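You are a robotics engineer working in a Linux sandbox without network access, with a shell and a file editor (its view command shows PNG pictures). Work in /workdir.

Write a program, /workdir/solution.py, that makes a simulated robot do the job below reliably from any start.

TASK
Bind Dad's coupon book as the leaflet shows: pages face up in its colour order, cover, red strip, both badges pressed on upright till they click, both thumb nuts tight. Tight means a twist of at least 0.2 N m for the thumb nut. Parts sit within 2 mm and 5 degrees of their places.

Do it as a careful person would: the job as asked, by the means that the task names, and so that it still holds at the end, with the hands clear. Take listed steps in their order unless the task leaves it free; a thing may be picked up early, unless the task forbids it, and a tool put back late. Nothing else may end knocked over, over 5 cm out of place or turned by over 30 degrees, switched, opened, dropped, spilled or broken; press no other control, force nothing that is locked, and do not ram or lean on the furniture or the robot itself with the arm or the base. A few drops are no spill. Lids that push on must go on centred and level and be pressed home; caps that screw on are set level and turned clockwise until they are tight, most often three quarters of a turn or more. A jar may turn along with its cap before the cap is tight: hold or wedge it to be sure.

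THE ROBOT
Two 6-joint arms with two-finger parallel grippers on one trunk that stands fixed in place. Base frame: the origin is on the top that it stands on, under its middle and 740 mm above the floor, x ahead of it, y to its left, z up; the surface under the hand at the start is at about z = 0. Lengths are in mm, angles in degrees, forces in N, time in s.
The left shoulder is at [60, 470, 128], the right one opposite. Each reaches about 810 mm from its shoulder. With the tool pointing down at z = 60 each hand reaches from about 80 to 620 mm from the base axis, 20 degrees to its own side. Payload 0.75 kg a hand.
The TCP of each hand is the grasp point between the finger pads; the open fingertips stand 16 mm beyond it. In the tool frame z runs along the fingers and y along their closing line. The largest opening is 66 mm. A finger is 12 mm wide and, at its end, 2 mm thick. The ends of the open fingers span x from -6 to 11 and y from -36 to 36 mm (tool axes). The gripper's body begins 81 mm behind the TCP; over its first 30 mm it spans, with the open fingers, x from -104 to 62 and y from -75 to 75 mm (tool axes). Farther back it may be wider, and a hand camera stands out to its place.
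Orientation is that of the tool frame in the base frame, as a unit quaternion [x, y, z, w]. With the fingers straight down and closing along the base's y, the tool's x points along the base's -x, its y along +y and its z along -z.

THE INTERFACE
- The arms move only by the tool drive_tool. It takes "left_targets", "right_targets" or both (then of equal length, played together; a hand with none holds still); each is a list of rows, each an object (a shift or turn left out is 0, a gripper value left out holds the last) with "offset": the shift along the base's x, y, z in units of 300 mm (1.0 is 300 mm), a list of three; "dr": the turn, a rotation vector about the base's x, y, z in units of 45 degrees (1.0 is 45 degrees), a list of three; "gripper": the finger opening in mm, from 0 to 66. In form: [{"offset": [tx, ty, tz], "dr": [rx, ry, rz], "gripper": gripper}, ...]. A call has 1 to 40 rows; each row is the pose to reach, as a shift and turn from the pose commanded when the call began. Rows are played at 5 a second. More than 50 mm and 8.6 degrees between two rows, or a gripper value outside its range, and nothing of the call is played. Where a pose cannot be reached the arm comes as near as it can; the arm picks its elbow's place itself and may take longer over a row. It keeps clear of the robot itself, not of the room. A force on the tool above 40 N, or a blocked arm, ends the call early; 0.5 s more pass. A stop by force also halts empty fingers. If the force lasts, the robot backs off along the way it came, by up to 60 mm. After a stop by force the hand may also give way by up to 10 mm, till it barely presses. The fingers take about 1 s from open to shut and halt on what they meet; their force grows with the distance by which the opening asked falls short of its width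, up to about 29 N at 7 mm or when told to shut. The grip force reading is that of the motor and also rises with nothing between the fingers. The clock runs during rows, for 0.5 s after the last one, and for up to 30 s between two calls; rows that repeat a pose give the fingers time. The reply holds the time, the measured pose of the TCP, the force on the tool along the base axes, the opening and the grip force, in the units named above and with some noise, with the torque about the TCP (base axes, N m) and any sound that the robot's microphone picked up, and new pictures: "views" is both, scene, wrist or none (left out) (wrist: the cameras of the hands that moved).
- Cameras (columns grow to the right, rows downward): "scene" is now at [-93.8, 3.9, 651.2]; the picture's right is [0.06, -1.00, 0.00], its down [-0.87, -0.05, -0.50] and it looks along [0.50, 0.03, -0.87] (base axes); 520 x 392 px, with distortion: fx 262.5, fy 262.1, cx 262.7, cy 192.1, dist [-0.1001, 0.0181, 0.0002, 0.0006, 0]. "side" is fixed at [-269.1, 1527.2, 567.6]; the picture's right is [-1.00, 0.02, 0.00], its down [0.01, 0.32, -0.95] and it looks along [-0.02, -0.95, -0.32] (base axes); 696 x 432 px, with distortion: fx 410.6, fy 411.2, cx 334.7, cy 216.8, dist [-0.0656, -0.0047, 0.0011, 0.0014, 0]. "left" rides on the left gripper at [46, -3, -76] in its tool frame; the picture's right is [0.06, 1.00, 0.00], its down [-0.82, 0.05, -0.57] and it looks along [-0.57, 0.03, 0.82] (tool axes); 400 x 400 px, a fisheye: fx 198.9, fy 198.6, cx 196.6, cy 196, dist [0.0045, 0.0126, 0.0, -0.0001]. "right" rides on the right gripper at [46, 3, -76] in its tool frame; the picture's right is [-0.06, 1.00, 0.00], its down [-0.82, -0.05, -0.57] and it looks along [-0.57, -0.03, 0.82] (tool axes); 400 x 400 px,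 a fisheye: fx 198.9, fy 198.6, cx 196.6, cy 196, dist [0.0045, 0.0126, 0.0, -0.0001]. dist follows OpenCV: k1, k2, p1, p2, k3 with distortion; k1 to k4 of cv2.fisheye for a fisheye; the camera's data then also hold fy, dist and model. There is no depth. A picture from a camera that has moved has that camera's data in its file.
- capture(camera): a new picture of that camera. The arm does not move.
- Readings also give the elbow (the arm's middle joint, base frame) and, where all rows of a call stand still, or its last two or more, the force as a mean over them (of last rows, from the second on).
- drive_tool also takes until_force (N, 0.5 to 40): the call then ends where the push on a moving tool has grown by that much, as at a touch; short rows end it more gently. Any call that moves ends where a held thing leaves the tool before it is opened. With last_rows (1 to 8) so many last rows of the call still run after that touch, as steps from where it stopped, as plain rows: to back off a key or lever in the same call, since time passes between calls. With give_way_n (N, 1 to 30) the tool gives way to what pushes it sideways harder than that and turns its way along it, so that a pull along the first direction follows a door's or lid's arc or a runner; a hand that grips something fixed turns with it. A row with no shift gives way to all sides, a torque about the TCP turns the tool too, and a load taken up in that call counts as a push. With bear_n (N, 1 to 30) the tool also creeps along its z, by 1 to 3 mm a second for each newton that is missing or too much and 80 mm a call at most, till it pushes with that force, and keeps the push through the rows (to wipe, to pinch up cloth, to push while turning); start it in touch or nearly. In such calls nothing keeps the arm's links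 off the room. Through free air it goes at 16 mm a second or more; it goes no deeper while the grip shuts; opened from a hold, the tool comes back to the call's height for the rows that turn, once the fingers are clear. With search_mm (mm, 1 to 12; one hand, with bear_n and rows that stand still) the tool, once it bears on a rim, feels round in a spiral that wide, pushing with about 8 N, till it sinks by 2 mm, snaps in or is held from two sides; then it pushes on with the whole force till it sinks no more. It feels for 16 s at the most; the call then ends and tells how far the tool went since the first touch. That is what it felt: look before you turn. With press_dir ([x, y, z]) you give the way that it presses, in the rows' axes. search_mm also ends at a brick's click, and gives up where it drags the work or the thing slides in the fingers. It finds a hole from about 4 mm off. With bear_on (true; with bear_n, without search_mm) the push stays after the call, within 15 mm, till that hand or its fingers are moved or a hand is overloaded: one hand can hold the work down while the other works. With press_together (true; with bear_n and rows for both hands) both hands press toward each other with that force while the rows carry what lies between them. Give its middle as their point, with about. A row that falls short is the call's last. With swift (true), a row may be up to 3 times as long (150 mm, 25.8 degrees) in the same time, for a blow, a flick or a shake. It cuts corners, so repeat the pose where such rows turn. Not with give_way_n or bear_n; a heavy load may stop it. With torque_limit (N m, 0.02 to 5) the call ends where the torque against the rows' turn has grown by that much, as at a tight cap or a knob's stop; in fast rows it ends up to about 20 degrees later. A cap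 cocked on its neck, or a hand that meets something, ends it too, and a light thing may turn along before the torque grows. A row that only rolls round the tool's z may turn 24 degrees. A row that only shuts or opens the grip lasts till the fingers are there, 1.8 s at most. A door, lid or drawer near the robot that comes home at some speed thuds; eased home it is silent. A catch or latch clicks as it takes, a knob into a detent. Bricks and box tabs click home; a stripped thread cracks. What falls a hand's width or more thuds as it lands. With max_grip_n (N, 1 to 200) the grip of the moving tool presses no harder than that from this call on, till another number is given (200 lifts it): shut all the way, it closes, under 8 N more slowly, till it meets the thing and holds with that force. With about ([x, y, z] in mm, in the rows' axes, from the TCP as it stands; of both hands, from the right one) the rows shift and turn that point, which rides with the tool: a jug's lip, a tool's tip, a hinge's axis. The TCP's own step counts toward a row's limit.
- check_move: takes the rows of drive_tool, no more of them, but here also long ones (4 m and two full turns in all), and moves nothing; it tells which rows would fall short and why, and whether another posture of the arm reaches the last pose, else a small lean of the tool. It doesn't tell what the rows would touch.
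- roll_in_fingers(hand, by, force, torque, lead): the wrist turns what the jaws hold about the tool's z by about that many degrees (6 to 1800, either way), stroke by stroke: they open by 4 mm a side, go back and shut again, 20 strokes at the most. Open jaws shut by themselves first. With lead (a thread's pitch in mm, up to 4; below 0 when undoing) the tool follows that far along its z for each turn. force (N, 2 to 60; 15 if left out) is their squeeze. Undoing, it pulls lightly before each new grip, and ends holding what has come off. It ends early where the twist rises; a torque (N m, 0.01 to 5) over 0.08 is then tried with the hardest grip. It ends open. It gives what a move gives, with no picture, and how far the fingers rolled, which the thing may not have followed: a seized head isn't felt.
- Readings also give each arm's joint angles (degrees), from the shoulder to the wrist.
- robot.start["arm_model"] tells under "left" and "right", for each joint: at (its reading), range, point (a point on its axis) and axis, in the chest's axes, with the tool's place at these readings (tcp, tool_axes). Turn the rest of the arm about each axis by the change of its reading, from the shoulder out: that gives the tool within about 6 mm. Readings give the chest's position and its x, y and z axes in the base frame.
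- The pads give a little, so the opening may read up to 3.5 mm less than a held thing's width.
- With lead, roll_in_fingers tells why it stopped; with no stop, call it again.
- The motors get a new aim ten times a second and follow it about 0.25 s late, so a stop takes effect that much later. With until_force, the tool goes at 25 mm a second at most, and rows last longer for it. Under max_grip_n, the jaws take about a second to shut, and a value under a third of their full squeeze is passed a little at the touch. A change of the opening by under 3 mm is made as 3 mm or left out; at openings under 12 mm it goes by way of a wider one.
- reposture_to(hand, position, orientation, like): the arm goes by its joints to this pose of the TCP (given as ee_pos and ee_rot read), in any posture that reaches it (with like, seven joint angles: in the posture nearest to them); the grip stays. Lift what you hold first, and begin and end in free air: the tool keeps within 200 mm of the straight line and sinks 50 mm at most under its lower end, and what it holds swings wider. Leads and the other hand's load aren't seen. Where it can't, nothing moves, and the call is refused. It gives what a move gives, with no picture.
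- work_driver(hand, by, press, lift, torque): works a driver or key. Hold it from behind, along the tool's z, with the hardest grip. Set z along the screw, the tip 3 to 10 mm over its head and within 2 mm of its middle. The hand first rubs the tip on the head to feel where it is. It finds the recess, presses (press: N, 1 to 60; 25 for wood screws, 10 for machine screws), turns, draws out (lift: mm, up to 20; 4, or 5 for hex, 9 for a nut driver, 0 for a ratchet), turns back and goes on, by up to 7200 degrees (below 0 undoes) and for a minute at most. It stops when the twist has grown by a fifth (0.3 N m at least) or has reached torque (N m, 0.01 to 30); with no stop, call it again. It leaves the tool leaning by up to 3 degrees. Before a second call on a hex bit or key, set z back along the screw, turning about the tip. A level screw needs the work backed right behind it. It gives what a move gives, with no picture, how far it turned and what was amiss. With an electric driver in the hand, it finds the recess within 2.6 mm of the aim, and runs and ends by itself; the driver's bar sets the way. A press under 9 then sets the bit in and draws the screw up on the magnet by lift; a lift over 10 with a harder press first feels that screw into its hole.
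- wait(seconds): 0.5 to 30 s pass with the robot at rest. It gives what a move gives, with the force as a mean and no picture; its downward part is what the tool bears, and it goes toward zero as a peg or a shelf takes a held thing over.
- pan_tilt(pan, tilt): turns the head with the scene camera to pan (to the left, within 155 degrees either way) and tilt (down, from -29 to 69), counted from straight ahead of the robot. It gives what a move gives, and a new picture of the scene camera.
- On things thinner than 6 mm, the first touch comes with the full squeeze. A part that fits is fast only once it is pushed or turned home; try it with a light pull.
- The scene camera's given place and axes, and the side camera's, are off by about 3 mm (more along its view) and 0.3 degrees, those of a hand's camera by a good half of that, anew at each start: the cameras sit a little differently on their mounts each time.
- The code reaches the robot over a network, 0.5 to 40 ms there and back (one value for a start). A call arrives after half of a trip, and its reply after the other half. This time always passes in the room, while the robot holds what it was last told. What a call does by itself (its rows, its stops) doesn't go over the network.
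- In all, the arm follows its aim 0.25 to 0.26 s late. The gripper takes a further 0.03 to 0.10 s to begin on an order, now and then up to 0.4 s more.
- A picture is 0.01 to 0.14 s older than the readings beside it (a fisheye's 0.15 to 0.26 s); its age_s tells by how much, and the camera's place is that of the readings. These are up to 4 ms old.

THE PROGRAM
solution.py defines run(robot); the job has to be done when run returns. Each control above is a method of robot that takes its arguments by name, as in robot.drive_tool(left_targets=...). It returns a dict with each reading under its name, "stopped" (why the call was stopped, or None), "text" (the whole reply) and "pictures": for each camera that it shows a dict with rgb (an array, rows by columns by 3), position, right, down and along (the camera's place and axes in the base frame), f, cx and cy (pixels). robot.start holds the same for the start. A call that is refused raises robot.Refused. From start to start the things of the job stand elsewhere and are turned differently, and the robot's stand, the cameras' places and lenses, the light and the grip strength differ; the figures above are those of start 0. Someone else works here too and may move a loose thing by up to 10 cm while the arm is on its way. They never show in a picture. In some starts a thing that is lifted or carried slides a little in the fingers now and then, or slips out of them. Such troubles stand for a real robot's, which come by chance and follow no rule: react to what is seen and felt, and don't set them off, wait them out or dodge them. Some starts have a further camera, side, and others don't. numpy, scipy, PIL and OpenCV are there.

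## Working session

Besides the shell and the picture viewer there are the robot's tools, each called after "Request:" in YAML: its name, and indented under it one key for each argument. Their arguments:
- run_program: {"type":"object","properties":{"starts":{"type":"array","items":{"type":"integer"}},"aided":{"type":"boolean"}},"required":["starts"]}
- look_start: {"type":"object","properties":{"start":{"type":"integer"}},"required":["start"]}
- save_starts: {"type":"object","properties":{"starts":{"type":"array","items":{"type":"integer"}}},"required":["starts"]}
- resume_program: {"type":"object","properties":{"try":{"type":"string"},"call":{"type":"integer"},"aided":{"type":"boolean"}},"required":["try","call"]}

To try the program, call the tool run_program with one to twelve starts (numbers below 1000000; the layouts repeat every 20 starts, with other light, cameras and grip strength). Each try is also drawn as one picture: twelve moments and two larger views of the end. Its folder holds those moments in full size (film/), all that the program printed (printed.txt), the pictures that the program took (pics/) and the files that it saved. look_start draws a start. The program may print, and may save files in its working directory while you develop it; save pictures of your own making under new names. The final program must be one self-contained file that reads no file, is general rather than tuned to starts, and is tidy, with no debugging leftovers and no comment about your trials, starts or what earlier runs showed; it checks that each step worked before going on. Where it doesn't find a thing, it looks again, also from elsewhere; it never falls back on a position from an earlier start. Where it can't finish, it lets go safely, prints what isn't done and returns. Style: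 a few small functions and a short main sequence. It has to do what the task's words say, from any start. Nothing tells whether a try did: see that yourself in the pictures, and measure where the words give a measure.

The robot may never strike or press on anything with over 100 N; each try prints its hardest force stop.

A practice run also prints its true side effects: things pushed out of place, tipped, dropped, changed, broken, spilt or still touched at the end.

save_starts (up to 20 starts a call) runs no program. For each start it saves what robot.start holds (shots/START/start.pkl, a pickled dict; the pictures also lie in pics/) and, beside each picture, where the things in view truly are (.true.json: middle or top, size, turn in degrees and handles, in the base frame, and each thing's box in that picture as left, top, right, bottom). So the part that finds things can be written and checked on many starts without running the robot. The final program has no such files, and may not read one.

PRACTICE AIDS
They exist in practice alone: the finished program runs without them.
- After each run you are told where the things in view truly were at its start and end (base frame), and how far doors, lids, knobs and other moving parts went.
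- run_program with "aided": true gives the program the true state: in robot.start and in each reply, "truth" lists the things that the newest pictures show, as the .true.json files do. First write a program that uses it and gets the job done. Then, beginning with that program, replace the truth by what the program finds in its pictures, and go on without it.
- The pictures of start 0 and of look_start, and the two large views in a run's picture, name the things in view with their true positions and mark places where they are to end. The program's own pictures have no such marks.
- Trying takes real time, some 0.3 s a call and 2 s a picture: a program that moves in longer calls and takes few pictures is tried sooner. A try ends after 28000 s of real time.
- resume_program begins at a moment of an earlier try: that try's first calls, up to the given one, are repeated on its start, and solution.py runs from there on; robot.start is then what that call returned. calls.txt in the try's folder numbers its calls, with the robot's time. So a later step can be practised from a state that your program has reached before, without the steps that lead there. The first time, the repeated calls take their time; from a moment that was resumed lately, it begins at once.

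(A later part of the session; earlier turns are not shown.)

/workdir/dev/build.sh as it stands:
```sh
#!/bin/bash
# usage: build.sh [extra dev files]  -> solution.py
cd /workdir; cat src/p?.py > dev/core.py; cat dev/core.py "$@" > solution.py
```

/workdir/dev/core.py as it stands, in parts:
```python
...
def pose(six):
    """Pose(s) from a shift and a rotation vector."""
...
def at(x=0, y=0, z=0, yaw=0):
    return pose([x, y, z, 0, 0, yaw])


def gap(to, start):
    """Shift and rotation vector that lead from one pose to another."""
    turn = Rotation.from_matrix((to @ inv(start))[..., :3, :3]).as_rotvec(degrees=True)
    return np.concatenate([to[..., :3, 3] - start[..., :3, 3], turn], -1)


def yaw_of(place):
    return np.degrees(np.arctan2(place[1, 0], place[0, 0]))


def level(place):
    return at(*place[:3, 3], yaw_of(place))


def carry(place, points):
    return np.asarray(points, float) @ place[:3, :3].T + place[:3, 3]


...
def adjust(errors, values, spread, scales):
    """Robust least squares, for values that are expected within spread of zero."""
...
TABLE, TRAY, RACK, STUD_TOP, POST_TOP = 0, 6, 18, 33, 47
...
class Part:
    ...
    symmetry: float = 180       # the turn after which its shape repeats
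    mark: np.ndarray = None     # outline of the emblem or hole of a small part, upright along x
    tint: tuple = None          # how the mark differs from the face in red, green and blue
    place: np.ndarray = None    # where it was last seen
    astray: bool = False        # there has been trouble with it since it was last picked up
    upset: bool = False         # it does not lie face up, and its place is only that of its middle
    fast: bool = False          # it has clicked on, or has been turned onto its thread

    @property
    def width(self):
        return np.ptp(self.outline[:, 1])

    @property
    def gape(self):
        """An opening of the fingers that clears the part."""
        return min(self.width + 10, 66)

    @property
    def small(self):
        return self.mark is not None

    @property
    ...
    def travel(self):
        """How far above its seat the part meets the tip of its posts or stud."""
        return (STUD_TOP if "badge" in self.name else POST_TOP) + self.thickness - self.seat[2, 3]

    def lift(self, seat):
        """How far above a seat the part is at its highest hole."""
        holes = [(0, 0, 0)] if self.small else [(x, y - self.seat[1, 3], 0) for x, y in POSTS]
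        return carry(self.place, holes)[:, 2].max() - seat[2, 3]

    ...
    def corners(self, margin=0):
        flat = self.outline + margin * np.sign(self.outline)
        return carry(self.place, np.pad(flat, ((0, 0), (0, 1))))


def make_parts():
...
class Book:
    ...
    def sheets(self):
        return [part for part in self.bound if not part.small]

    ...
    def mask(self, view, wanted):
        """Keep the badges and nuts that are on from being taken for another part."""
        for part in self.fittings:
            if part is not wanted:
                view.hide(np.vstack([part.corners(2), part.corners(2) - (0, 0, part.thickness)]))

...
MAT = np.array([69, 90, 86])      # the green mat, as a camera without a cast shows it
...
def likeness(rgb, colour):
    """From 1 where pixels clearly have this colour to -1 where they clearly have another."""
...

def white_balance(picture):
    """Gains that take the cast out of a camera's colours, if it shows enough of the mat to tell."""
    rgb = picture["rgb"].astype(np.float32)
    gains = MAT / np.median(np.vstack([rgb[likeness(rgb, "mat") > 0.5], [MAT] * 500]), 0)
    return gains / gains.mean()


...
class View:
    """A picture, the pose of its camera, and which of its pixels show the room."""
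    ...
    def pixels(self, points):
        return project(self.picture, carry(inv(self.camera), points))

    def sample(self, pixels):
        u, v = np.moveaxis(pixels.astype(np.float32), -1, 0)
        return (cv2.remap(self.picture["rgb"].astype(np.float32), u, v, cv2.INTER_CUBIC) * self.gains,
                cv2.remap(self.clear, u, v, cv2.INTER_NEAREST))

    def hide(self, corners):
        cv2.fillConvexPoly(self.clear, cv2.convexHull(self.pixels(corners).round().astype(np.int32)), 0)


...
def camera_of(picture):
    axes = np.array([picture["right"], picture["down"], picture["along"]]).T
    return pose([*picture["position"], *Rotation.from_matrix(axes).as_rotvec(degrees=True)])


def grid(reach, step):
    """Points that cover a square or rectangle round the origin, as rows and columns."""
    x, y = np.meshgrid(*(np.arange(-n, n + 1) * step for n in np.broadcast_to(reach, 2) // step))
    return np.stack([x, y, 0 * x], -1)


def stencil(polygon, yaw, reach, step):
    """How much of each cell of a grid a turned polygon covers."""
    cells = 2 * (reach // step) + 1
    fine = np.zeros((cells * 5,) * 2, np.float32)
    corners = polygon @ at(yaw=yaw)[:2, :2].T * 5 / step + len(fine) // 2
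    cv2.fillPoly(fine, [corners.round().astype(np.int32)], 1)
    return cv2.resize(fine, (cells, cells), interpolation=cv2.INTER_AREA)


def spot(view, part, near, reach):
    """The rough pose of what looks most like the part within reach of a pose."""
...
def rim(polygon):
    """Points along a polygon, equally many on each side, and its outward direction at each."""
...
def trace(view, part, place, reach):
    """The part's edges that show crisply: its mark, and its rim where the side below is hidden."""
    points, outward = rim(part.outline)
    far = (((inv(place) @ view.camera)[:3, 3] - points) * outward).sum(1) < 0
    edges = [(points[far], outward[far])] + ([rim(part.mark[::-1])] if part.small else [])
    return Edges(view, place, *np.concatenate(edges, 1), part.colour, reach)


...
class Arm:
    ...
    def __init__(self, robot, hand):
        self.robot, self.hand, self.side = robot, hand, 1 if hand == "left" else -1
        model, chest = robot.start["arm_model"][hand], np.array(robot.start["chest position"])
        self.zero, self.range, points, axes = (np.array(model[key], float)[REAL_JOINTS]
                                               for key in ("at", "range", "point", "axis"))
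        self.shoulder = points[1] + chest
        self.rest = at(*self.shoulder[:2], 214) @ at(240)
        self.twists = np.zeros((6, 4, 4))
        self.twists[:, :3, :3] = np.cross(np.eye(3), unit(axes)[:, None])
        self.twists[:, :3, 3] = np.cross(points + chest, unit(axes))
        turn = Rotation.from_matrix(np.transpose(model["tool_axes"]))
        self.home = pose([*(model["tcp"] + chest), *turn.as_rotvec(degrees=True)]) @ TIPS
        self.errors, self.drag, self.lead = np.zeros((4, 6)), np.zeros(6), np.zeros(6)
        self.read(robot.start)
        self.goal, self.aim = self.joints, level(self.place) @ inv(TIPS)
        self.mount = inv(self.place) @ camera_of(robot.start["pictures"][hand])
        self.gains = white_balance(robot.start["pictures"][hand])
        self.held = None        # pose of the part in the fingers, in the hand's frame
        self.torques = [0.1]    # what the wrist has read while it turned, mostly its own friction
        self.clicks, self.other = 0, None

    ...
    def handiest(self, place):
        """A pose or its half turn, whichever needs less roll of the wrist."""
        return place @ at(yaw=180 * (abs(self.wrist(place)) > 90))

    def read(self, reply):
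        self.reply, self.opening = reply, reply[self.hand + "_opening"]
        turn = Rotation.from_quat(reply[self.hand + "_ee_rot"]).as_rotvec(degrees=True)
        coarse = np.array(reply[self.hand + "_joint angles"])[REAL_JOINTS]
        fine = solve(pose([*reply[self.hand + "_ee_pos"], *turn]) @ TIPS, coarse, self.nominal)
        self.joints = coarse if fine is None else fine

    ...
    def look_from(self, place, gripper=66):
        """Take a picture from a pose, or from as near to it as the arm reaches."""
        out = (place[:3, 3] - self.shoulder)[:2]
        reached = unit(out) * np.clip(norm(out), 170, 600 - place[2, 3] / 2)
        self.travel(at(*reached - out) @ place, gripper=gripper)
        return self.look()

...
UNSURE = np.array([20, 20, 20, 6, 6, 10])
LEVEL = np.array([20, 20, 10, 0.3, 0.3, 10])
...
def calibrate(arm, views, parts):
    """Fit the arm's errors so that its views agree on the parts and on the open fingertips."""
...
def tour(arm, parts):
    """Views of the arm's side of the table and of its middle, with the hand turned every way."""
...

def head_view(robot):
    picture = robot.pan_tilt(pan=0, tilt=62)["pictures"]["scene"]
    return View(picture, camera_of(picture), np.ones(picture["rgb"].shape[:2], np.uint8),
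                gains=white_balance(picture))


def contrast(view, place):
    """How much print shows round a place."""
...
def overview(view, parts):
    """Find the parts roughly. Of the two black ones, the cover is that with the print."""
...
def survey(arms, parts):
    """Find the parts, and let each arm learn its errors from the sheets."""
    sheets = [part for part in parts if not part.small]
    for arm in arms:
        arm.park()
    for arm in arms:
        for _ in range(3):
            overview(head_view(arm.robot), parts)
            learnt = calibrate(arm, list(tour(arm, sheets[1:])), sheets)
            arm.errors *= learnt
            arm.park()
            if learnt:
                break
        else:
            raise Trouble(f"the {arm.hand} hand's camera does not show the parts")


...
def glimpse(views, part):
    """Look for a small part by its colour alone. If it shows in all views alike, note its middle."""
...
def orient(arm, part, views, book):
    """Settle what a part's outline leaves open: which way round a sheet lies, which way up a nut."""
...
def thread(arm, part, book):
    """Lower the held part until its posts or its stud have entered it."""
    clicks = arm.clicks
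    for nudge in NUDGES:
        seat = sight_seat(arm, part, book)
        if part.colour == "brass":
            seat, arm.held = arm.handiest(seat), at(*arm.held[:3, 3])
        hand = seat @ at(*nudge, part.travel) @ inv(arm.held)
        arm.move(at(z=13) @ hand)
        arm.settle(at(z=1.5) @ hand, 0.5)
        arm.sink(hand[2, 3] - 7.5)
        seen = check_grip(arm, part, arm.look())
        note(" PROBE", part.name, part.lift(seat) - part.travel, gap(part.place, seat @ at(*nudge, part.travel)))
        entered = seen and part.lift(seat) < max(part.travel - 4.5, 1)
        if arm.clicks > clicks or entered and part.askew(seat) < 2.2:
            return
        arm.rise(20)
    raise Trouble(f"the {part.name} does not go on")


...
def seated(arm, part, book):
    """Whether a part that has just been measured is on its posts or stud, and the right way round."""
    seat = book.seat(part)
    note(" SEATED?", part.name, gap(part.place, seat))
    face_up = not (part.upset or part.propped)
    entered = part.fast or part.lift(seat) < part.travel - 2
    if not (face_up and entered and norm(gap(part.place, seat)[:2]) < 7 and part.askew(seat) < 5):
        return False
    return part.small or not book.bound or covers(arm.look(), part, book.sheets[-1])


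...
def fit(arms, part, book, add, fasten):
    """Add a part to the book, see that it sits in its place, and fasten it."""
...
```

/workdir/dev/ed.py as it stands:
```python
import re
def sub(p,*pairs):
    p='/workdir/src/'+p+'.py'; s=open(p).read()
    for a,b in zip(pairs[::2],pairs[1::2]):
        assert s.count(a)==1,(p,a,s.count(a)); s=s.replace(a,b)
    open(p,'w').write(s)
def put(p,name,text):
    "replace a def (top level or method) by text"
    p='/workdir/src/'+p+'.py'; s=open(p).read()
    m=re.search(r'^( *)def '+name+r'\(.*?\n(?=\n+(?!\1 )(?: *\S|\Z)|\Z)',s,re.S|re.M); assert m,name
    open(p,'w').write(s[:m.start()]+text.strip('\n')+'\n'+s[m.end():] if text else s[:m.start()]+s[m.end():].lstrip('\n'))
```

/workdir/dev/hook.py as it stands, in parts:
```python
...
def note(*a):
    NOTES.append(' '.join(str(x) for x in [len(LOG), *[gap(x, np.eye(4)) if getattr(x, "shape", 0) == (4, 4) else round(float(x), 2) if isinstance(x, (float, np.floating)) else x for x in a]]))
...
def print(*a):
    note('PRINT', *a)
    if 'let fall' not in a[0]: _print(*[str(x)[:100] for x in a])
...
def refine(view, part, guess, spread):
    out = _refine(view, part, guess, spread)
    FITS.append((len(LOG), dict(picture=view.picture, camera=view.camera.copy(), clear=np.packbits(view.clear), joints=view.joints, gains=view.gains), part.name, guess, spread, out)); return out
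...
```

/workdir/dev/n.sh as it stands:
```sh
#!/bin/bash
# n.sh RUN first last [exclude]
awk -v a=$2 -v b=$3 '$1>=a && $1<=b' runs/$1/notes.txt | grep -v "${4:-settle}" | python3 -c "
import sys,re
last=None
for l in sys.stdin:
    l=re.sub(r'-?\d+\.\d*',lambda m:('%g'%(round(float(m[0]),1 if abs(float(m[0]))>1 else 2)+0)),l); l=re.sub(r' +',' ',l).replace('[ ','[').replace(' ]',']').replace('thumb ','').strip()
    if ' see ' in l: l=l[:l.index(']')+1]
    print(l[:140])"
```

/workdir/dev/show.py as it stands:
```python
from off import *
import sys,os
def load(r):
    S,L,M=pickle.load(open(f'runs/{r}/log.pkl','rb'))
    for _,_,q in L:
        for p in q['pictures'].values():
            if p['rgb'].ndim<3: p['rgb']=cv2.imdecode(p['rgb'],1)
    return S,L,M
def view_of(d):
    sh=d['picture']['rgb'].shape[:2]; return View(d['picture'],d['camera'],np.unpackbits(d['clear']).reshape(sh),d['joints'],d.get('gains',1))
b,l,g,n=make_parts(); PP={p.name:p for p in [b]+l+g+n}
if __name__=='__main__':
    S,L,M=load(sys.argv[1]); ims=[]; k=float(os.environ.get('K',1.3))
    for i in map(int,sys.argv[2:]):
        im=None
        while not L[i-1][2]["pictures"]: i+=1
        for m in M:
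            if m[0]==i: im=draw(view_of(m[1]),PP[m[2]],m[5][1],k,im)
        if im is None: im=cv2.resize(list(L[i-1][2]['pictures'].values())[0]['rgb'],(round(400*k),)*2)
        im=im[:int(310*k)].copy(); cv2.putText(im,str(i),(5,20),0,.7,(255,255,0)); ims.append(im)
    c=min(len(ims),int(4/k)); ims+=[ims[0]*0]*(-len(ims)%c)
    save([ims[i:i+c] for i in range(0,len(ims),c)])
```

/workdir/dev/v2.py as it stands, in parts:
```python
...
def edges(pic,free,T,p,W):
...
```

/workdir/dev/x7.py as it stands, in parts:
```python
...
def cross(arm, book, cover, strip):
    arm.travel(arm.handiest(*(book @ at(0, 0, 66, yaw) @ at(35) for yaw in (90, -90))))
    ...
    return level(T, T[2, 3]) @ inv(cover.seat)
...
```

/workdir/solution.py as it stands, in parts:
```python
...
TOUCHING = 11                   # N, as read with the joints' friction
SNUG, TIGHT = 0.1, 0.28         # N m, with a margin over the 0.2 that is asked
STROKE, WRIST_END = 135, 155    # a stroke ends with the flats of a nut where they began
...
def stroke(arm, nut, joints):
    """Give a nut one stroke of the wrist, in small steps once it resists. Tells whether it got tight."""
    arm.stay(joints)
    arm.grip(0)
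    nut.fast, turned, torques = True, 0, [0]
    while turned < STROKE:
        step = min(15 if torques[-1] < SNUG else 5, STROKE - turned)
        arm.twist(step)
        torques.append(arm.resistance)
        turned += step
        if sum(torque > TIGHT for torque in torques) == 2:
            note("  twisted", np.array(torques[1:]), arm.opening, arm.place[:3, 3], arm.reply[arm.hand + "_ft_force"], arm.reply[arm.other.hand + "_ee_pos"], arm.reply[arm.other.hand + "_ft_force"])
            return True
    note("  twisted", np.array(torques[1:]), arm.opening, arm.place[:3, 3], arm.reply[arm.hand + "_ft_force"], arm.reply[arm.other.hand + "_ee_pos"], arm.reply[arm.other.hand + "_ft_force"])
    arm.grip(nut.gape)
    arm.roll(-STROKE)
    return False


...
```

```bash
cd /workdir && PYTHONPATH=$PYTHONPATH:dev python3 - <<'EOF'
from ed import *
put('p2','white_balance','')
sub('p2','''def stencil(polygon''','''def white_balance(views):
    """Take the cast out of a camera's views, going by the mat ahead of the robot. Gives the gains."""
    patch = grid((100, 80), 5) + (180, 0, 0)
    rgb, clear = map(np.vstack, zip(*(view.sample(view.pixels(patch)) for view in views)))
    gains = views[0].gains * MAT / np.median(rgb[clear > 0], 0)
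    for view in views:
        view.gains = np.clip(gains / gains.mean(), 0.8, 1.2)
    return views[0].gains


def stencil(polygon''')
sub('p3','''        self.gains = white_balance(robot.start["pictures"][hand])
''','''        self.gains = 1          # of the camera's colours
''')
put('p4','head_view','''
def head_view(robot):
    picture = robot.pan_tilt(pan=0, tilt=62)["pictures"]["scene"]
    view = View(picture, camera_of(picture), np.ones(picture["rgb"].shape[:2], np.uint8))
    white_balance([view])
    return view
''')
sub('p4','''            learnt = calibrate(arm, list(tour(arm, sheets[1:])), sheets)
''','''            views = list(tour(arm, sheets[1:]))
            arm.gains = white_balance(views)
            note("gains", arm.hand, arm.gains)
            learnt = calibrate(arm, views, sheets)
''')
put('p4','sight','''
def colouring(view, part, place):
    """From -1 to 1, how clearly the part's colour shows just inside its outline at a pose."""
    points, outward = rim(part.outline)
    rgb, clear = view.sample(view.pixels(carry(place, [points - 2 * outward])))
    return (likeness(rgb, part.colour) * clear).sum() / max(clear.sum(), 1)


def sight(view, part, reach, spread, least=0.6):
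    """Look for a part at and near its last place. If it shows clearly, note its place."""
    fits, planes = [], [part.place]
    if part.astray and part.broad and spread is UNSURE:     # it may lean on the posts
        propped = at(*part.place[:2, 3], POST_TOP - part.width / 4, yaw_of(part.place))
        planes += [propped @ pose([0, 0, 0, lean, 0, 0]) for lean in (35, -35)]
    for guess in part.place, *(spot(view, part, plane, reach) for plane in planes):
        share, place = refine(view, part, guess, spread)
        colour = colouring(view, part, place)
        note("  see", part.name, colour, share, place, gap(place, part.place))
        if share > least and colour > (-0.7 if part.small else -0.1):   # a glint can cover a small part
            fits.append((share + colour / 3, place))
    if fits:
        _, part.place = max(fits, key=lambda fit: fit[0])
    return bool(fits)
''')
put('p4','measure','''
def triangulate(part, sightings, spread):
    """Fit a part to its edges in several views. Gives the share of them that fit, and the pose."""
    def misses(six):
        return np.concatenate([edges.misses(part.place @ pose(six)) for edges in sightings])

    change = adjust(misses, np.zeros(6), spread, (10, 5, 2, 1, 0.5))
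    note(" measured", part.name, np.mean(abs(misses(change)) < 1), (part.place @ pose(change))[:3, 3], yaw_of(part.place @ pose(change)), (part.place @ pose(change))[2, :2] * 57.3)
    return np.mean(abs(misses(change)) < 1), part.place @ pose(change)


def measure(arm, part, book):
    """Measure a part's pose in views that cross. Tells whether it was near its last place."""
    spread = LEVEL if part.small or part in book.bound else UNSURE
    views, sightings, fits = [], [], [(0, None)]
    for yaw, shift in (90, 35), (0, 10), (45, 25), (135, 0):
        part.place = level(part.place)
        views.append(view := arm.look_from(arm.handiest(part.place @ at(yaw=yaw)) @ at(shift, 0, 55)))
        book.mask(view, part)
        if sight(view, part, 60, spread):
            sightings.append(trace(view, part, part.place, 2))
            if len(sightings) > 1:
                fits.append(triangulate(part, sightings[-2:], spread))
        if fits[-1][0] > 0.8:
            break
    share, place = max(fits, key=lambda fit: fit[0])
    if share > (0.7 if part.small else 0.6):
        part.place = place
        orient(arm, part, [edges.view for edges in sightings[-2:]], book)
        return True
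    if book.bound and book.sheets[-1].colour == part.colour:
        for view in views:
            view.hide(book.sheets[-1].corners(3))
    return part.small and part in book.loose and not part.fast and glimpse(views, part)
''')
EOF
dev/build.sh dev/hook.py
python3 - <<'EOF'
import glob,re,numpy as np
B=[];Z=[]
for f in sorted(glob.glob('runs/04[35]*/notes.txt')+glob.glob('runs/03[01459]*/notes.txt')):
    cur=None
    for l in open(f):
        if '=====' in l: cur=' '.join(l.split()[2:-2])
        if m:=re.match(r'(\d+)\s+base ([\d.]+) \[(.*)\]',l): g=np.array(m[3].split(),float); B.append((float(m[2]),round(float(np.hypot(*g[:2])),1),f[5:-10],m[1]))
        if (m:=re.match(r'(\d+)\s+measured (.*?) ([\d.]+) \[(.*?)\].*\[(.*?)\]',l)) and m[2]!=cur and 'badge' not in m[2] and float(m[3])>.6:
            Z.append((round(float(np.abs(np.array(m[5].split(),float))[0]),1),float(m[3]),m[2],m[4].split()[2],f[5:-10],m[1]))
print(len(B),*sorted(B)[:12],sep='\n'); print(len(Z),*sorted(Z)[-10:],sep='\n')
EOF
```

```text
142
(0.32, 11.8, '045_start124', '676')
(0.62, 8.9, '045_start124', '646')
(0.67, 0.4, '030_start48', '446')
(0.67, 0.4, '031_start74', '415')
(0.67, 0.4, '039_start108', '630')
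(0.69, 1.0, '031_start77', '504')
(0.69, 1.0, '045_start131', '465')
(0.69, 2.7, '045_start124', '372')
(0.69, 7.7, '045_start124', '659')
(0.7, 0.4, '045_start127', '482')
(0.7, 0.9, '043_start105', '565')
(0.7, 1.0, '043_start105', '616')
693
(2.0, 0.98, 'strip', '35.04', '030_start55', '550')
(2.1, 0.84, 'strip', '35.41', '045_start128', '428')
(2.1, 1.0, 'strip', '31.42', '035_start104', '483')
(2.9, 0.98, 'strip', '33.19', '035_start116', '634')
(3.1, 0.92, 'strip', '36.15', '030_start55', '524')
(3.5, 0.83, 'strip', '31.73', '043_start111', '491')
(4.7, 0.68, 'strip', '30.08', '045_start124', '610')
(7.7, 0.72, 'strip', '40.11', '045_start124', '359')
(9.6, 0.74, 'strip', '42.71', '035_start110', '749')
(10.2, 0.96, 'strip', '26.54', '045_start124', '634')
```

```bash
cd /workdir && cat > dev/t36.py <<'EOF'
from show import *
import core, collections, glob
core.note = lambda *a: print(*[gap(x, np.eye(4)) if getattr(x,'shape',0)==(4,4) else x for x in a][:5])
S,L,M = load('045_start124')
p = PP['strip']
for spread in UNSURE, LEVEL:
    sg=[]
    for c in 357,359:
        m=[m for m in M if m[0]==c][0]; v=view_of(m[1]); p.place = m[3] if c==357 else level(p.place)
        sight(v,p,60,spread); sg.append(trace(v,p,p.place,2))
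    triangulate(p,sg,spread)
C=collections.defaultdict(list)
for r in sorted(glob.glob('runs/045*')):
    S,L,M = load(r[5:])
    for m in M:
        if m[5][0]>0.9 and m[0]>34: C[m[2]].append((round(float(colouring(view_of(m[1]),PP[m[2]],m[5][1])),2),r[-3:],m[0]))
    pic=[q['pictures']['scene'] for _,_,q in L if 'scene' in q['pictures']][0]
    class R:
        def pan_tilt(s,**k): return {'pictures':{'scene':pic}}
    v=head_view(R())
    out=[v.gains]
    for h in 'left','right':
        vs={}
        for m in M:
            if m[0]==(17 if h=='left' else 33): vs[id(m[1]['picture'])]=view_of(m[1])
        vs=list(vs.values())
        if vs:
            old=vs[0].gains; out+= [old, white_balance(vs)]
    print(r,*out)
    if '121' in r:
        core.note = lambda *a: None
        b,l,g,n = make_parts(); parts=[b,*l,*g,*n]; overview(v,parts); print([(q.name,q.place[:2,3]) for q in parts])
for k,v in C.items(): print(k,len(v),sorted(set(v))[:5],np.percentile([x[0] for x in v],[5,50]))
EOF
PYTHONPATH=$PYTHONPATH:dev python3 dev/t36.py
```

```text
  see strip 1.0 0.9743589743589743 [238.35 -15.05  32.74  -2.22   1.63 179.83]
  see strip 1.0 1.0 [239.66 -14.95  32.76   1.34   1.74 179.93]
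  see strip 1.0 0.9358974358974359 [239.15 -15.42  34.35   2.23  -0.91 179.82]
  see strip 1.0 0.9358974358974359 [239.15 -15.42  34.35   2.23  -0.91 179.82]
 measured strip 0.9294871794871795 [238.4  -15.19  32.49] 179.8438540493517
  see strip 1.0 0.9871794871794872 [239.13 -14.98  32.63   0.     0.01 179.93]
  see strip 1.0 0.9871794871794872 [239.18 -14.98  32.72   0.     0.01 179.93]
  see strip 1.0 0.9358974358974359 [238.58 -15.33  33.08   0.01   0.01 179.8 ]
  see strip 1.0 0.9358974358974359 [238.58 -15.33  33.08   0.01   0.01 179.8 ]
 measured strip 0.9615384615384616 [238.87 -15.18  32.68] 179.86154020346868
runs/045_start120 [1.02 1.   0.98] [1.03 0.99 0.97] [1.03 1.   0.97] [1.   1.01 0.99] [1.   1.01 0.99]
runs/045_start121 [0.84 0.99 1.17] [0.97 0.99 1.03] [0.98 0.99 1.03] [0.93 1.   1.07] [0.92 1.01 1.06]
[('back board', array([248., -70.])), ('red page', array([334., 330.])), ('orange page', array([364., 184.])), ('yellow page', array([ 430., -324.])), ('green page', array([246., 330.])), ('blue page', array([ 252., -326.])), ('white page', array([424., 328.])), ('cover', array([ 338., -322.])), ('strip', array([ 338., -218.])), ('star badge', array([234., 188.])), ('heart badge', array([ 439., -165.])), ('first thumb nut', array([ 216., -197.])), ('second thumb nut', array([ 333., -167.]))]
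runs/045_start122 [0.97 1.   1.03] [0.98 1.   1.02] [0.97 1.   1.03] [1.01 1.   1.  ] [1. 1. 1.]
runs/045_start123 [1.03 1.   0.98] [1.01 0.99 0.99] [1.   1.01 0.99] [1.01 1.01 0.99] [0.99 1.02 0.99]
runs/045_start124 [1.03 0.97 1.  ] [1.03 0.99 0.99] [1.02 0.99 0.99] [0.97 0.99 1.04] [0.97 0.99 1.04]
runs/045_start125 [0.98 0.99 1.03] [0.97 0.99 1.04] [0.97 0.99 1.04] [0.94 1.   1.06] [0.93 1.   1.07]
runs/045_start126 [1.06 0.99 0.95] [1.04 1.   0.96] [1.04 1.   0.96] [1.03 1.   0.97] [1.03 1.   0.96]
runs/045_start127 [1.03 0.99 0.99] [1.01 1.   0.99] [1.01 1.   0.99] [0.99 1.   1.02] [0.99 1.   1.02]
runs/045_start128 [1.02 0.98 1.  ] [1.04 0.99 0.98] [1.03 0.99 0.98] [0.99 1.   1.02] [0.98 1.01 1.01]
runs/045_start129 [1.   0.96 1.04] [0.99 0.98 1.02] [1.   0.98 1.02] [1.05 0.96 0.99] [1.05 0.97 0.98]
runs/045_start130 [0.98 0.98 1.05] [0.93 0.98 1.08] [0.93 0.98 1.09] [0.97 0.98 1.05] [0.97 0.98 1.06]
runs/045_start131 [0.99 0.97 1.03] [1.09 0.96 0.95] [1.07 0.97 0.95] [1.02 0.98 1.  ] [1.01 0.98 1.  ]
back board 209 [(-0.35, '121', 70), (-0.34, '121', 70), (-0.31, '121', 66), (-0.3, '121', 68), (-0.3, '121', 102)] [0.7  0.84]
red page 236 [(0.79, '120', 115), (0.79, '122', 108), (0.8, '131', 111), (0.81, '128', 116), (0.82, '123', 112)] [0.84 1.  ]
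orange page 230 [(0.05, '129', 146), (0.06, '127', 137), (0.07, '131', 118), (0.09, '123', 120), (0.09, '128', 128)] [0.72 0.92]
yellow page 225 [(0.77, '131', 189), (0.78, '131', 177), (0.8, '120', 182), (0.83, '131', 175), (0.84, '126', 203)] [0.85 0.97]
green page 230 [(0.57, '127', 208), (0.66, '131', 200), (0.73, '129', 220), (0.84, '125', 239), (0.85, '122', 200)] [0.89 0.99]
blue page 228 [(0.84, '130', 274), (0.85, '124', 258), (0.85, '126', 294), (0.85, '130', 285), (0.85, '131', 283)] [0.86 1.  ]
white page 218 [(0.65, '120', 280), (0.66, '126', 329), (0.8, '126', 301), (0.9, '120', 312), (0.9, '126', 294)] [0.93 1.  ]
cover 236 [(0.33, '129', 435), (0.34, '125', 492), (0.34, '129', 445), (0.49, '124', 549), (0.49, '124', 587)] [0.91 0.99]
strip 368 [(0.36, '127', 402), (0.4, '123', 372), (0.47, '128', 411), (0.49, '131', 365), (0.52, '129', 369)] [0.94 1.  ]
star badge 370 [(0.44, '120', 391), (0.48, '131', 410), (0.48, '131', 421), (0.49, '120', 401), (0.49, '126', 410)] [0.59 0.94]
heart badge 291 [(1.0, '120', 412), (1.0, '120', 414), (1.0, '120', 421), (1.0, '120', 447), (1.0, '120', 449)] [1. 1.]
first thumb nut 301 [(0.22, '120', 782), (0.43, '120', 758), (0.49, '125', 810), (0.75, '126', 793), (0.76, '126', 793)] [0.99 1.  ]
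second thumb nut 332 [(0.01, '131', 841), (0.3, '120', 1137), (0.49, '126', 1176), (0.51, '126', 1151), (0.57, '126', 1178)] [0.99 1.  ]
```

```bash
cd /workdir && dev/n.sh 045_start129 146 146; dev/n.sh 045_start127 137 137; dev/n.sh 045_start131 118 118;  dev/n.sh 045_start131 841 841; PYTHONPATH=$PYTHONPATH:dev K=1.3 python3 dev/show.py 045_start131 118 841
```

```text
146 held orange page 1 [-1.1 0.22 8.8 0.26 -0.26 -0.01]
146 PROBE orange page -8.6 [0.03 0.45 -8.7 -0.12 -0.07 -0.04]
146 sink 19.9 -0.22 3.1
137 held orange page 0.98 [-3 0.25 9.1 0.2 -0.12 -0.16]
137 PROBE orange page -6.4 [0.01 0.52 -6.5 -0.33 -0.01 -0.27]
137 sink 21.9 0.05 3.8
118 held orange page 0.98 [-1.1 0.14 9.8 0.23 -0.07 -0.18]
118 PROBE orange page -5.9 [0.3 0.24 -6.1 -0.56 -0.09 -0.11]
118 sink 21.5 1.6 4.4
841 see second nut -1 0.1 [351.5 -166.4 23.6 0 0 -0.05]
841 see second nut 0.1 1 [290.8 -164 21.5 0 0 -0.34]
```

View /workdir/v/a.png

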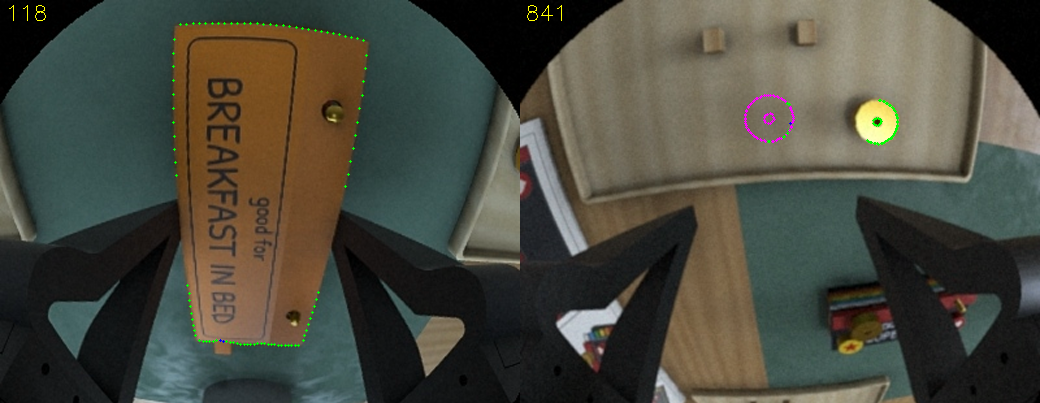

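```bash
cd /workdir && PYTHONPATH=$PYTHONPATH:dev python3 - <<'EOF'
from ed import *
sub('p4','''colour > (-0.7 if part.small else -0.1):   # a glint can cover a small part''','''colour > -0.7:     # a glint can hide most of the colour in one view''',
'''    if share > (0.7 if part.small else 0.6):
        part.place = place
''','''    if share > (0.7 if part.small else 0.6) and max(colouring(view, part, place) for view in views) > 0:
        part.place = place
''')
sub('p1','''    @property
    def small(self):''','''    @property
    def badge(self):
        return "badge" in self.name

    @property
    def small(self):''','''(STUD_TOP if "badge" in self.name else POST_TOP)''','''(STUD_TOP if self.badge else POST_TOP)''')
sub('p5','''max(part.travel - 4.5, 1)''','''max(part.travel - 4.5, 2.1)''',
'''    entered = part.fast or part.lift(seat) < part.travel - 2
''','''    entered = part.fast or part.lift(seat) < part.travel - (0 if part.badge and not part.astray else 2)
''')
EOF
dev/build.sh dev/hook.py
cat > dev/t37.py <<'EOF'
import glob,re,numpy as np
out=[]
for f in sorted(glob.glob('runs/0[34]*/notes.txt')+glob.glob('runs/029*/notes.txt')):
    L=open(f).read().split('\n')
    for i,l in enumerate(L):
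        if (m:=re.match(r'(\d+)\s+measured (.*?) ([\d.]+) \[',l)) and float(m[3])>0.8:
            c=[float(n[3]) for k in L[i-8:i] if (n:=re.match(r'(\d+)\s+see (.*?) (-?[\d.]+) ([\d.]+) \[',k)) and n[2]==m[2] and float(n[4])>0.6 and int(m[1])-int(n[1])<=2]
            if c: out.append((max(c),min(c),m[2],f[5:-10],m[1]))
print(len(out),*sorted(out)[:8],sep='\n'); print(*sorted(out,key=lambda o:o[1])[:8],sep='\n')
EOF
python3 dev/t37.py
```

```text
3638
(-0.13, -0.23, 'white page', '029_start24', '445')
(-0.01, -0.24, 'strip', '043_start113', '718')
(0.13, 0.1, 'second thumb nut', '035_start114', '1310')
(0.36, 0.32, 'back board', '043_start115', '66')
(0.38, 0.31, 'yellow page', '029_start24', '178')
(0.42, 0.2, 'orange page', '031_start64', '136')
(0.43, 0.35, 'back board', '029_start24', '55')
(0.46, 0.46, 'back board', '029_start35', '64')
(1.0, -1.0, 'strip', '034_start93', '555')
(1.0, -0.98, 'strip', '043_start105', '467')
(1.0, -0.96, 'strip', '043_start113', '730')
(0.94, -0.69, 'red page', '034_start89', '107')
(1.0, -0.69, 'second thumb nut', '039_start100', '716')
(0.94, -0.27, 'second thumb nut', '035_start114', '1357')
(-0.01, -0.24, 'strip', '043_start113', '718')
(-0.13, -0.23, 'white page', '029_start24', '445')
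```

```bash
cd /workdir && PYTHONPATH=$PYTHONPATH:dev python3 - <<'EOF'
from ed import *
sub('p4','''    if share > (0.7 if part.small else 0.6) and max(colouring(view, part, place) for view in views) > 0:
''','''    if share > 0.7 if part.small else share > 0.6 and any(colouring(view, part, place) > 0 for view in views):
''')
EOF
dev/build.sh dev/hook.py; grep -n "def measure" -A28 src/p4.py; for s in 120 123 126; do grep -B7 -A1 "left the tool" runs/045_start$s/notes.txt | grep -v "PRINT\|settle" | cut -c1-150; done
```

```text
185:def measure(arm, part, book):
186-    """Measure a part's pose in views that cross. Tells whether it was near its last place."""
187-    spread = LEVEL if part.small or part in book.bound else UNSURE
188-    views, sightings, fits = [], [], [(0, None)]
189-    for yaw, shift in (90, 35), (0, 10), (45, 25), (135, 0):
190-        part.place = level(part.place)
191-        views.append(view := arm.look_from(arm.handiest(part.place @ at(yaw=yaw)) @ at(shift, 0, 55)))
192-        book.mask(view, part)
193-        if sight(view, part, 60, spread):
194-            sightings.append(trace(view, part, part.place, 2))
195-            if len(sightings) > 1:
196-                fits.append(triangulate(part, sightings[-2:], spread))
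197-        if fits[-1][0] > 0.8:
198-            break
199-    share, place = max(fits, key=lambda fit: fit[0])
200-    if share > 0.7 if part.small else share > 0.6 and any(colouring(view, part, place) > 0 for view in views):
201-        part.place = place
202-        orient(arm, part, [edges.view for edges in sightings[-2:]], book)
203-        return True
204-    if book.bound and book.sheets[-1].colour == part.colour:
205-        for view in views:
206-            view.hide(book.sheets[-1].corners(3))
207-    return part.small and part in book.loose and not part.fast and glimpse(views, part)
208-
209-
210-def locate(arm, part, book):
211-    """Measure a part. If it has moved, look for it from higher up and with the head camera."""
212-    height = part.seat[2, 3] if part in book.bound else TRAY + part.thickness
213-    last = at(*part.place[:2, 3], height)
765  gripped first thumb nut 24.4 [ 1.08  0.42  5.84  0.12 -0.06 95.76]
768   see heart badge 1.0 1.0 [188.57  25.46  37.13  -0.4    0.13 -92.16] [ 1.26 -2.21 -0.61 -0.08  0.03 -0.54]
768   see heart badge 1.0 1.0 [188.49  25.56  37.36  -0.4    0.17 -92.09] [ 1.18 -2.11 -0.37 -0.05  0.05 -0.48]
769    sink 22.34 0.34 2.8
770    sink 17.67 9.67 14.0
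771    bear 11 [-1.9, 7.7, 9.5] [189.59  23.47  39.74]
771   steadied [   1.02   -1.99    2.61   15.    -53.36 -134.35] [ 80.29  10.59 123.97 -67.17  18.43 -88.92]
774 STOPPED stopped in row 3 (right hand): the held thing left the tool; the commanded pose is now the measured one
778 ===== first thumb nut right 1534.6
779  gripped first thumb nut 23.2 [  0.58   0.53   7.62  -0.34  -0.24 100.8 ]
781   see heart badge -0.1 0.24 [184.02  20.04  49.13  -0.47   0.2  -85.64] [-5.99  1.1  10.38  0.07  0.    3.04]
781   see heart badge 1.0 1.0 [195.92  28.17  38.85  -0.59   0.07 -93.02] [ 5.91  9.23  0.1  -0.11 -0.03 -4.34]
782    sink 21.75 -0.25 2.9
783    sink 17.24 9.24 13.5
784    bear 11 [-1.5, 7.0, 10.5] [195.74  26.34  41.03]
784   steadied [  -0.18   -1.83    2.17   16.33  -52.48 -130.23] [ 82.66  11.9  123.13 -73.08  20.97 -81.62]
788 STOPPED stopped in row 3 (right hand): the held thing left the tool; the commanded pose is now the measured one
792 ===== first thumb nut right 1534.8
773  gripped first thumb nut 24.8 [  0.62   0.74   6.23  -0.18   0.46 111.33]
776   see heart badge 1.0 1.0 [198.35   5.23  39.94  -0.61  -0.09 -92.83] [ 1.44 -1.77  0.3  -0.19  0.05 -0.15]
776   see heart badge 1.0 1.0 [198.36   5.23  39.92  -0.61  -0.08 -92.82] [ 1.44 -1.77  0.28 -0.19  0.04 -0.14]
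777    sink 22.1 0.1 2.4
778    sink 16.44 8.44 11.4
779    bear 11 [-1.7, 3.8, 10.1] [197.61   4.36  41.38]
779   steadied [  -0.74   -0.87    1.44   14.91  -53.58 -133.77] [ 81.65  13.93 118.86 -65.26  17.42 -93.7 ]
785 STOPPED stopped in row 3 (right hand): the held thing left the tool; the commanded pose is now the measured one
789 ===== first thumb nut right 1506.3
--
1159  gripped second thumb nut 24.3 [  1.1    0.15   7.25   0.07  -0.11 -75.13]
1161   see star badge 1.0 1.0 [311.86  -4.95  38.84   0.27   0.2  -94.72] [-0.46 -1.46  0.61  0.1   0.   -0.74]
1161   see star badge 1.0 1.0 [311.89  -4.92  38.92   0.27   0.21 -94.68] [-0.43 -1.43  0.69  0.1   0.01 -0.7 ]
1162    sink 19.48 -2.52 2.3
1163    sink 17.36 9.36 13.7
1164    bear 11 [-8.3, 10.9, 9.7] [315.31  -6.02  41.19]
1164   steadied [  3.45  -1.08   2.35  21.24  50.38 133.83] [46.62 38.88 75.49 46.83 68.24 76.3 ]
1170 STOPPED stopped in row 3 (right hand): the held thing left the tool; the commanded pose is now the measured one
1174 ===== second thumb nut right 2170.7
```

```bash
cd /workdir && grep -c "row 3 (.*held thing" runs/0[34]*/printed.txt | grep -v ":0"; PYTHONPATH=$PYTHONPATH:dev python3 - <<'EOF'
from show import *
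for r,c in (('045_start120',774),('045_start123',788),('045_start126',785),('045_start126',1170)):
    S,L,M=pickle.load(open(f'runs/{r}/log.pkl','rb'))
    for i in range(c-3,c+2):
        q=L[i-1][2]; print(i,q['clock'],q['right_opening'],q['right_grasp_force'],q['right_ee_pos'],q['right_ft_force'],q['right_torque'][2],q['right_joint angles'][-1],q.get('heard'))
    print()
EOF
dev/n.sh 045_start120 774 830 "settle\|sink\|  see \|facing\|ease" | head -14
```

```text
runs/030_start41/printed.txt:1
runs/030_start50/printed.txt:1
runs/031_start60/printed.txt:1
runs/034_start89/printed.txt:1
runs/035_start114/printed.txt:1
runs/042_start102/printed.txt:1
runs/045_start120/printed.txt:1
runs/045_start123/printed.txt:1
runs/045_start126/printed.txt:2
771 1527.2 24.1 32.1 [277.4, -19.2, 60.6] [-0.2, -0.3, 6.4] 0.06 13.8 None
772 1528.5 24.1 32.9 [277.4, -19.3, 60.6] [5.8, 9.4, 2.7] 0.1 13.8 None
773 1529.7 24.4 32.9 [276.6, -19.6, 60.6] [2.7, 5.1, 3.4] 0.42 27.0 None
774 1531.3 0.0 25.6 [270.7, -17.5, 61.1] [-2.0, -4.7, -1.9] -0.03 34.6 None
775 1532.6 36.0 0.1 [271.1, -15.3, 58.4] [6.4, 14.3, -0.2] 0.08 34.6 None

785 1527.8 23.2 32.9 [287.0, -6.8, 56.1] [0.9, 1.9, -1.1] 0.04 14.3 None
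786 1528.9 16.8 32.8 [282.6, -6.2, 56.3] [-0.6, 1.6, 0.2] 0.2 28.3 None
787 1530.0 16.8 32.9 [281.9, -6.0, 56.4] [0.2, 0.5, 1.5] 0.46 31.8 None
788 1531.5 0.0 26.5 [280.3, -4.8, 56.7] [-1.6, -3.6, -0.7] 0.03 39.4 None
789 1532.8 36.1 0.1 [281.1, -2.7, 56.1] [6.5, 14.1, -0.3] 0.01 39.4 None

782 1499.4 23.2 32.7 [285.6, -32.8, 54.4] [6.1, 10.2, 1.0] 0.35 43.7 None
783 1500.5 23.5 33.1 [284.6, -33.3, 54.4] [0.5, 2.2, 1.1] 0.31 49.4 None
784 1501.6 23.8 33.5 [283.9, -33.4, 54.7] [3.0, 8.3, 1.5] 0.29 54.4 None
785 1503.1 0.0 26.4 [274.4, -28.8, 53.9] [-0.5, -1.4, 0.2] 0.0 61.3 None
786 1504.4 35.9 0.0 [274.5, -30.8, 51.1] [5.1, 11.2, -1.4] 0.05 61.3 None

1167 2163.6 23.0 33.1 [208.7, -20.4, 56.4] [-2.4, -10.8, -3.8] 0.27 -139.1 None
1168 2164.7 23.2 32.9 [207.9, -20.2, 56.4] [-1.7, -7.7, -3.1] 0.39 -134.8 None
1169 2165.8 23.2 33.6 [207.8, -19.8, 56.5] [-1.3, -3.6, -1.6] 0.34 -129.5 None
1170 2167.4 0.0 25.7 [213.8, -21.4, 56.7] [-0.5, -2.2, 0.2] -0.01 -122.9 None
1171 2168.8 35.9 0.1 [213.6, -17.2, 53.4] [4.7, 12.6, -2.1] 0.04 -122.7 None

774 STOPPED stopped in row 3 (right hand): the held thing left the tool; the commanded pose is now the measured one
778 PRINT first nut: stopped in row 3 (right hand): the held thing left the tool
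778 ===== first nut right 1534.6
782 measured first nut 1 [287 -6.7 49.8] 119.3 [0 0]
786 measured star badge 1 [295.8 25.5 38.5] -88.1 [0.01 0]
790 measured heart badge 0.99 [187.7 21.7 38.8] -85.5 [0.03 0]
790 SEATED? first nut [-0.83 0.11 1.2 0 0 -62.8]
798 gripped first nut 23.1 [1.1 0.54 8.2 0.07 0.09 67.2]
803 bear 11 [-1.7, 6.6, 8.5] [192.8 24 39.9]
803 steadied [0.13 -1.7 2.5 20.2 -51.6 -134.8] [81.7 11.5 122.6 -65.9 23.1 -85.5]
806 twisted [0.42 0.34] 23.8 [286.4 -9.2 41.1] [3.1, 3.8, 2.3] [194.6, 41.4, 50.6] [-1.8, 6.6, 9.1]
814 measured first nut 1 [288.1 -6.9 49.7] 102.8 [0 -0.01]
822 gripped first nut 23.1 [0.99 0.61 7.4 0.14 0.06 53.8]
827 bear 11 [-2.9, 5.6, 13.2] [193.7 23.4 39.7]
```

```bash
cd /workdir && python3 - <<'EOF'
import glob,re,numpy as np
np.set_printoptions(precision=2,suppress=True,linewidth=200)
spikes=[];ends=[]
for f in sorted(glob.glob('runs/045*/notes.txt')+glob.glob('runs/03[0145]*/notes.txt')):
    seq=[]
    for l in open(f):
        if m:=re.match(r'(\d+)\s+twisted \[(.*?)\]',l): seq.append(np.array(m[2].split(),float))
        if 'tight at' in l:
            if len(seq)>5: spikes.append((max(s.max() for s in seq[:-5]),f[5:-10]))
            if '045' in f: ends.append((f[14:-10],len(seq),*[s[-5:] for s in seq[-2:]]))
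            seq=[]
print(len(spikes),sorted(spikes)[-10:])
for e in ends: print(*e)
EOF
```

```text
21 [(np.float64(0.08), '045_start129'), (np.float64(0.09), '045_start122'), (np.float64(0.09), '045_start130'), (np.float64(0.1), '045_start120'), (np.float64(0.1), '045_start126'), (np.float64(0.1), '045_start131'), (np.float64(0.11), '045_start120'), (np.float64(0.11), '045_start122'), (np.float64(0.11), '045_start131'), (np.float64(0.12), '045_start127')]
120 19 [0.42 0.34] [0.42 0.39]
120 18 [0.18 0.21 0.23 0.3  0.33] [-0.14  0.32  0.4 ]
122 18 [0.31 0.39] [0.07 0.34 0.41]
122 18 [0.21 0.23 0.33 0.38] [0.06 0.43 0.39]
123 19 [0.29 0.31] [0.38 0.43]
123 18 [0.17 0.26 0.24 0.3  0.31] [ 0.13 -0.06  0.38  0.4 ]
125 18 [0.22 0.24 0.28 0.38 0.39] [0.09 0.06 0.44 0.38]
125 18 [0.05 0.17 0.19 0.3  0.29] [0.35 0.48]
126 19 [0.   0.28 0.35 0.35] [0.15 0.29 0.37]
126 19 [-0.11  0.25  0.31  0.3 ] [ 0.05 -0.07  0.34  0.38]
127 18 [0.29 0.26 0.33] [-0.13  0.33  0.41]
127 19 [0.24 0.38 0.47] [0.03 0.39 0.46]
128 18 [0.32 0.31] [0.19 0.32 0.37]
128 18 [0.22 0.28 0.38 0.43] [-0.02  0.24  0.35  0.34]
129 18 [0.2  0.25 0.24 0.32 0.34] [0.39 0.36]
129 18 [0.23 0.23 0.26 0.34 0.42] [0.23 0.16 0.08 0.29 0.38]
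130 18 [0.21 0.23 0.28 0.3  0.36] [0.06 0.46 0.5 ]
130 18 [0.22 0.23 0.25 0.29 0.43] [ 0.12  0.11 -0.03  0.44  0.42]
131 19 [0.34 0.35] [0.23 0.3  0.4 ]
131 18 [0.21 0.3  0.33] [-0.13  0.34  0.45]
```

```bash
cd /workdir && PYTHONPATH=$PYTHONPATH:dev python3 - <<'EOF'
from ed import *
sub('p4','''    if share > 0.7 if part.small else share > 0.6 and any(colouring(view, part, place) > 0 for view in views):
''','''    coloured = part.small or any(colouring(view, part, place) > 0 for view in views)
    if coloured and share > (0.7 if part.small else 0.6):
''','[(0, None)]','[(0, part.place)]')
sub('p5','SNUG, TIGHT = 0.1, 0.28 ','SNUG, TIGHT = 0.1, 0.25 ',
'''        if sum(torque > TIGHT for torque in torques) == 2:''','''        if sum(max(torque - TIGHT, 0) for torque in torques) > SNUG:    # more than friction makes up''')
EOF
dev/final.sh; cp solution.py old/solution_046_final.py; dev/build.sh dev/hook.py
```

```text
unused def run
unused def __init__
unused def __init__
unused def __init__
unused global run
unused local click_home book
1266 lines, longest 116
```

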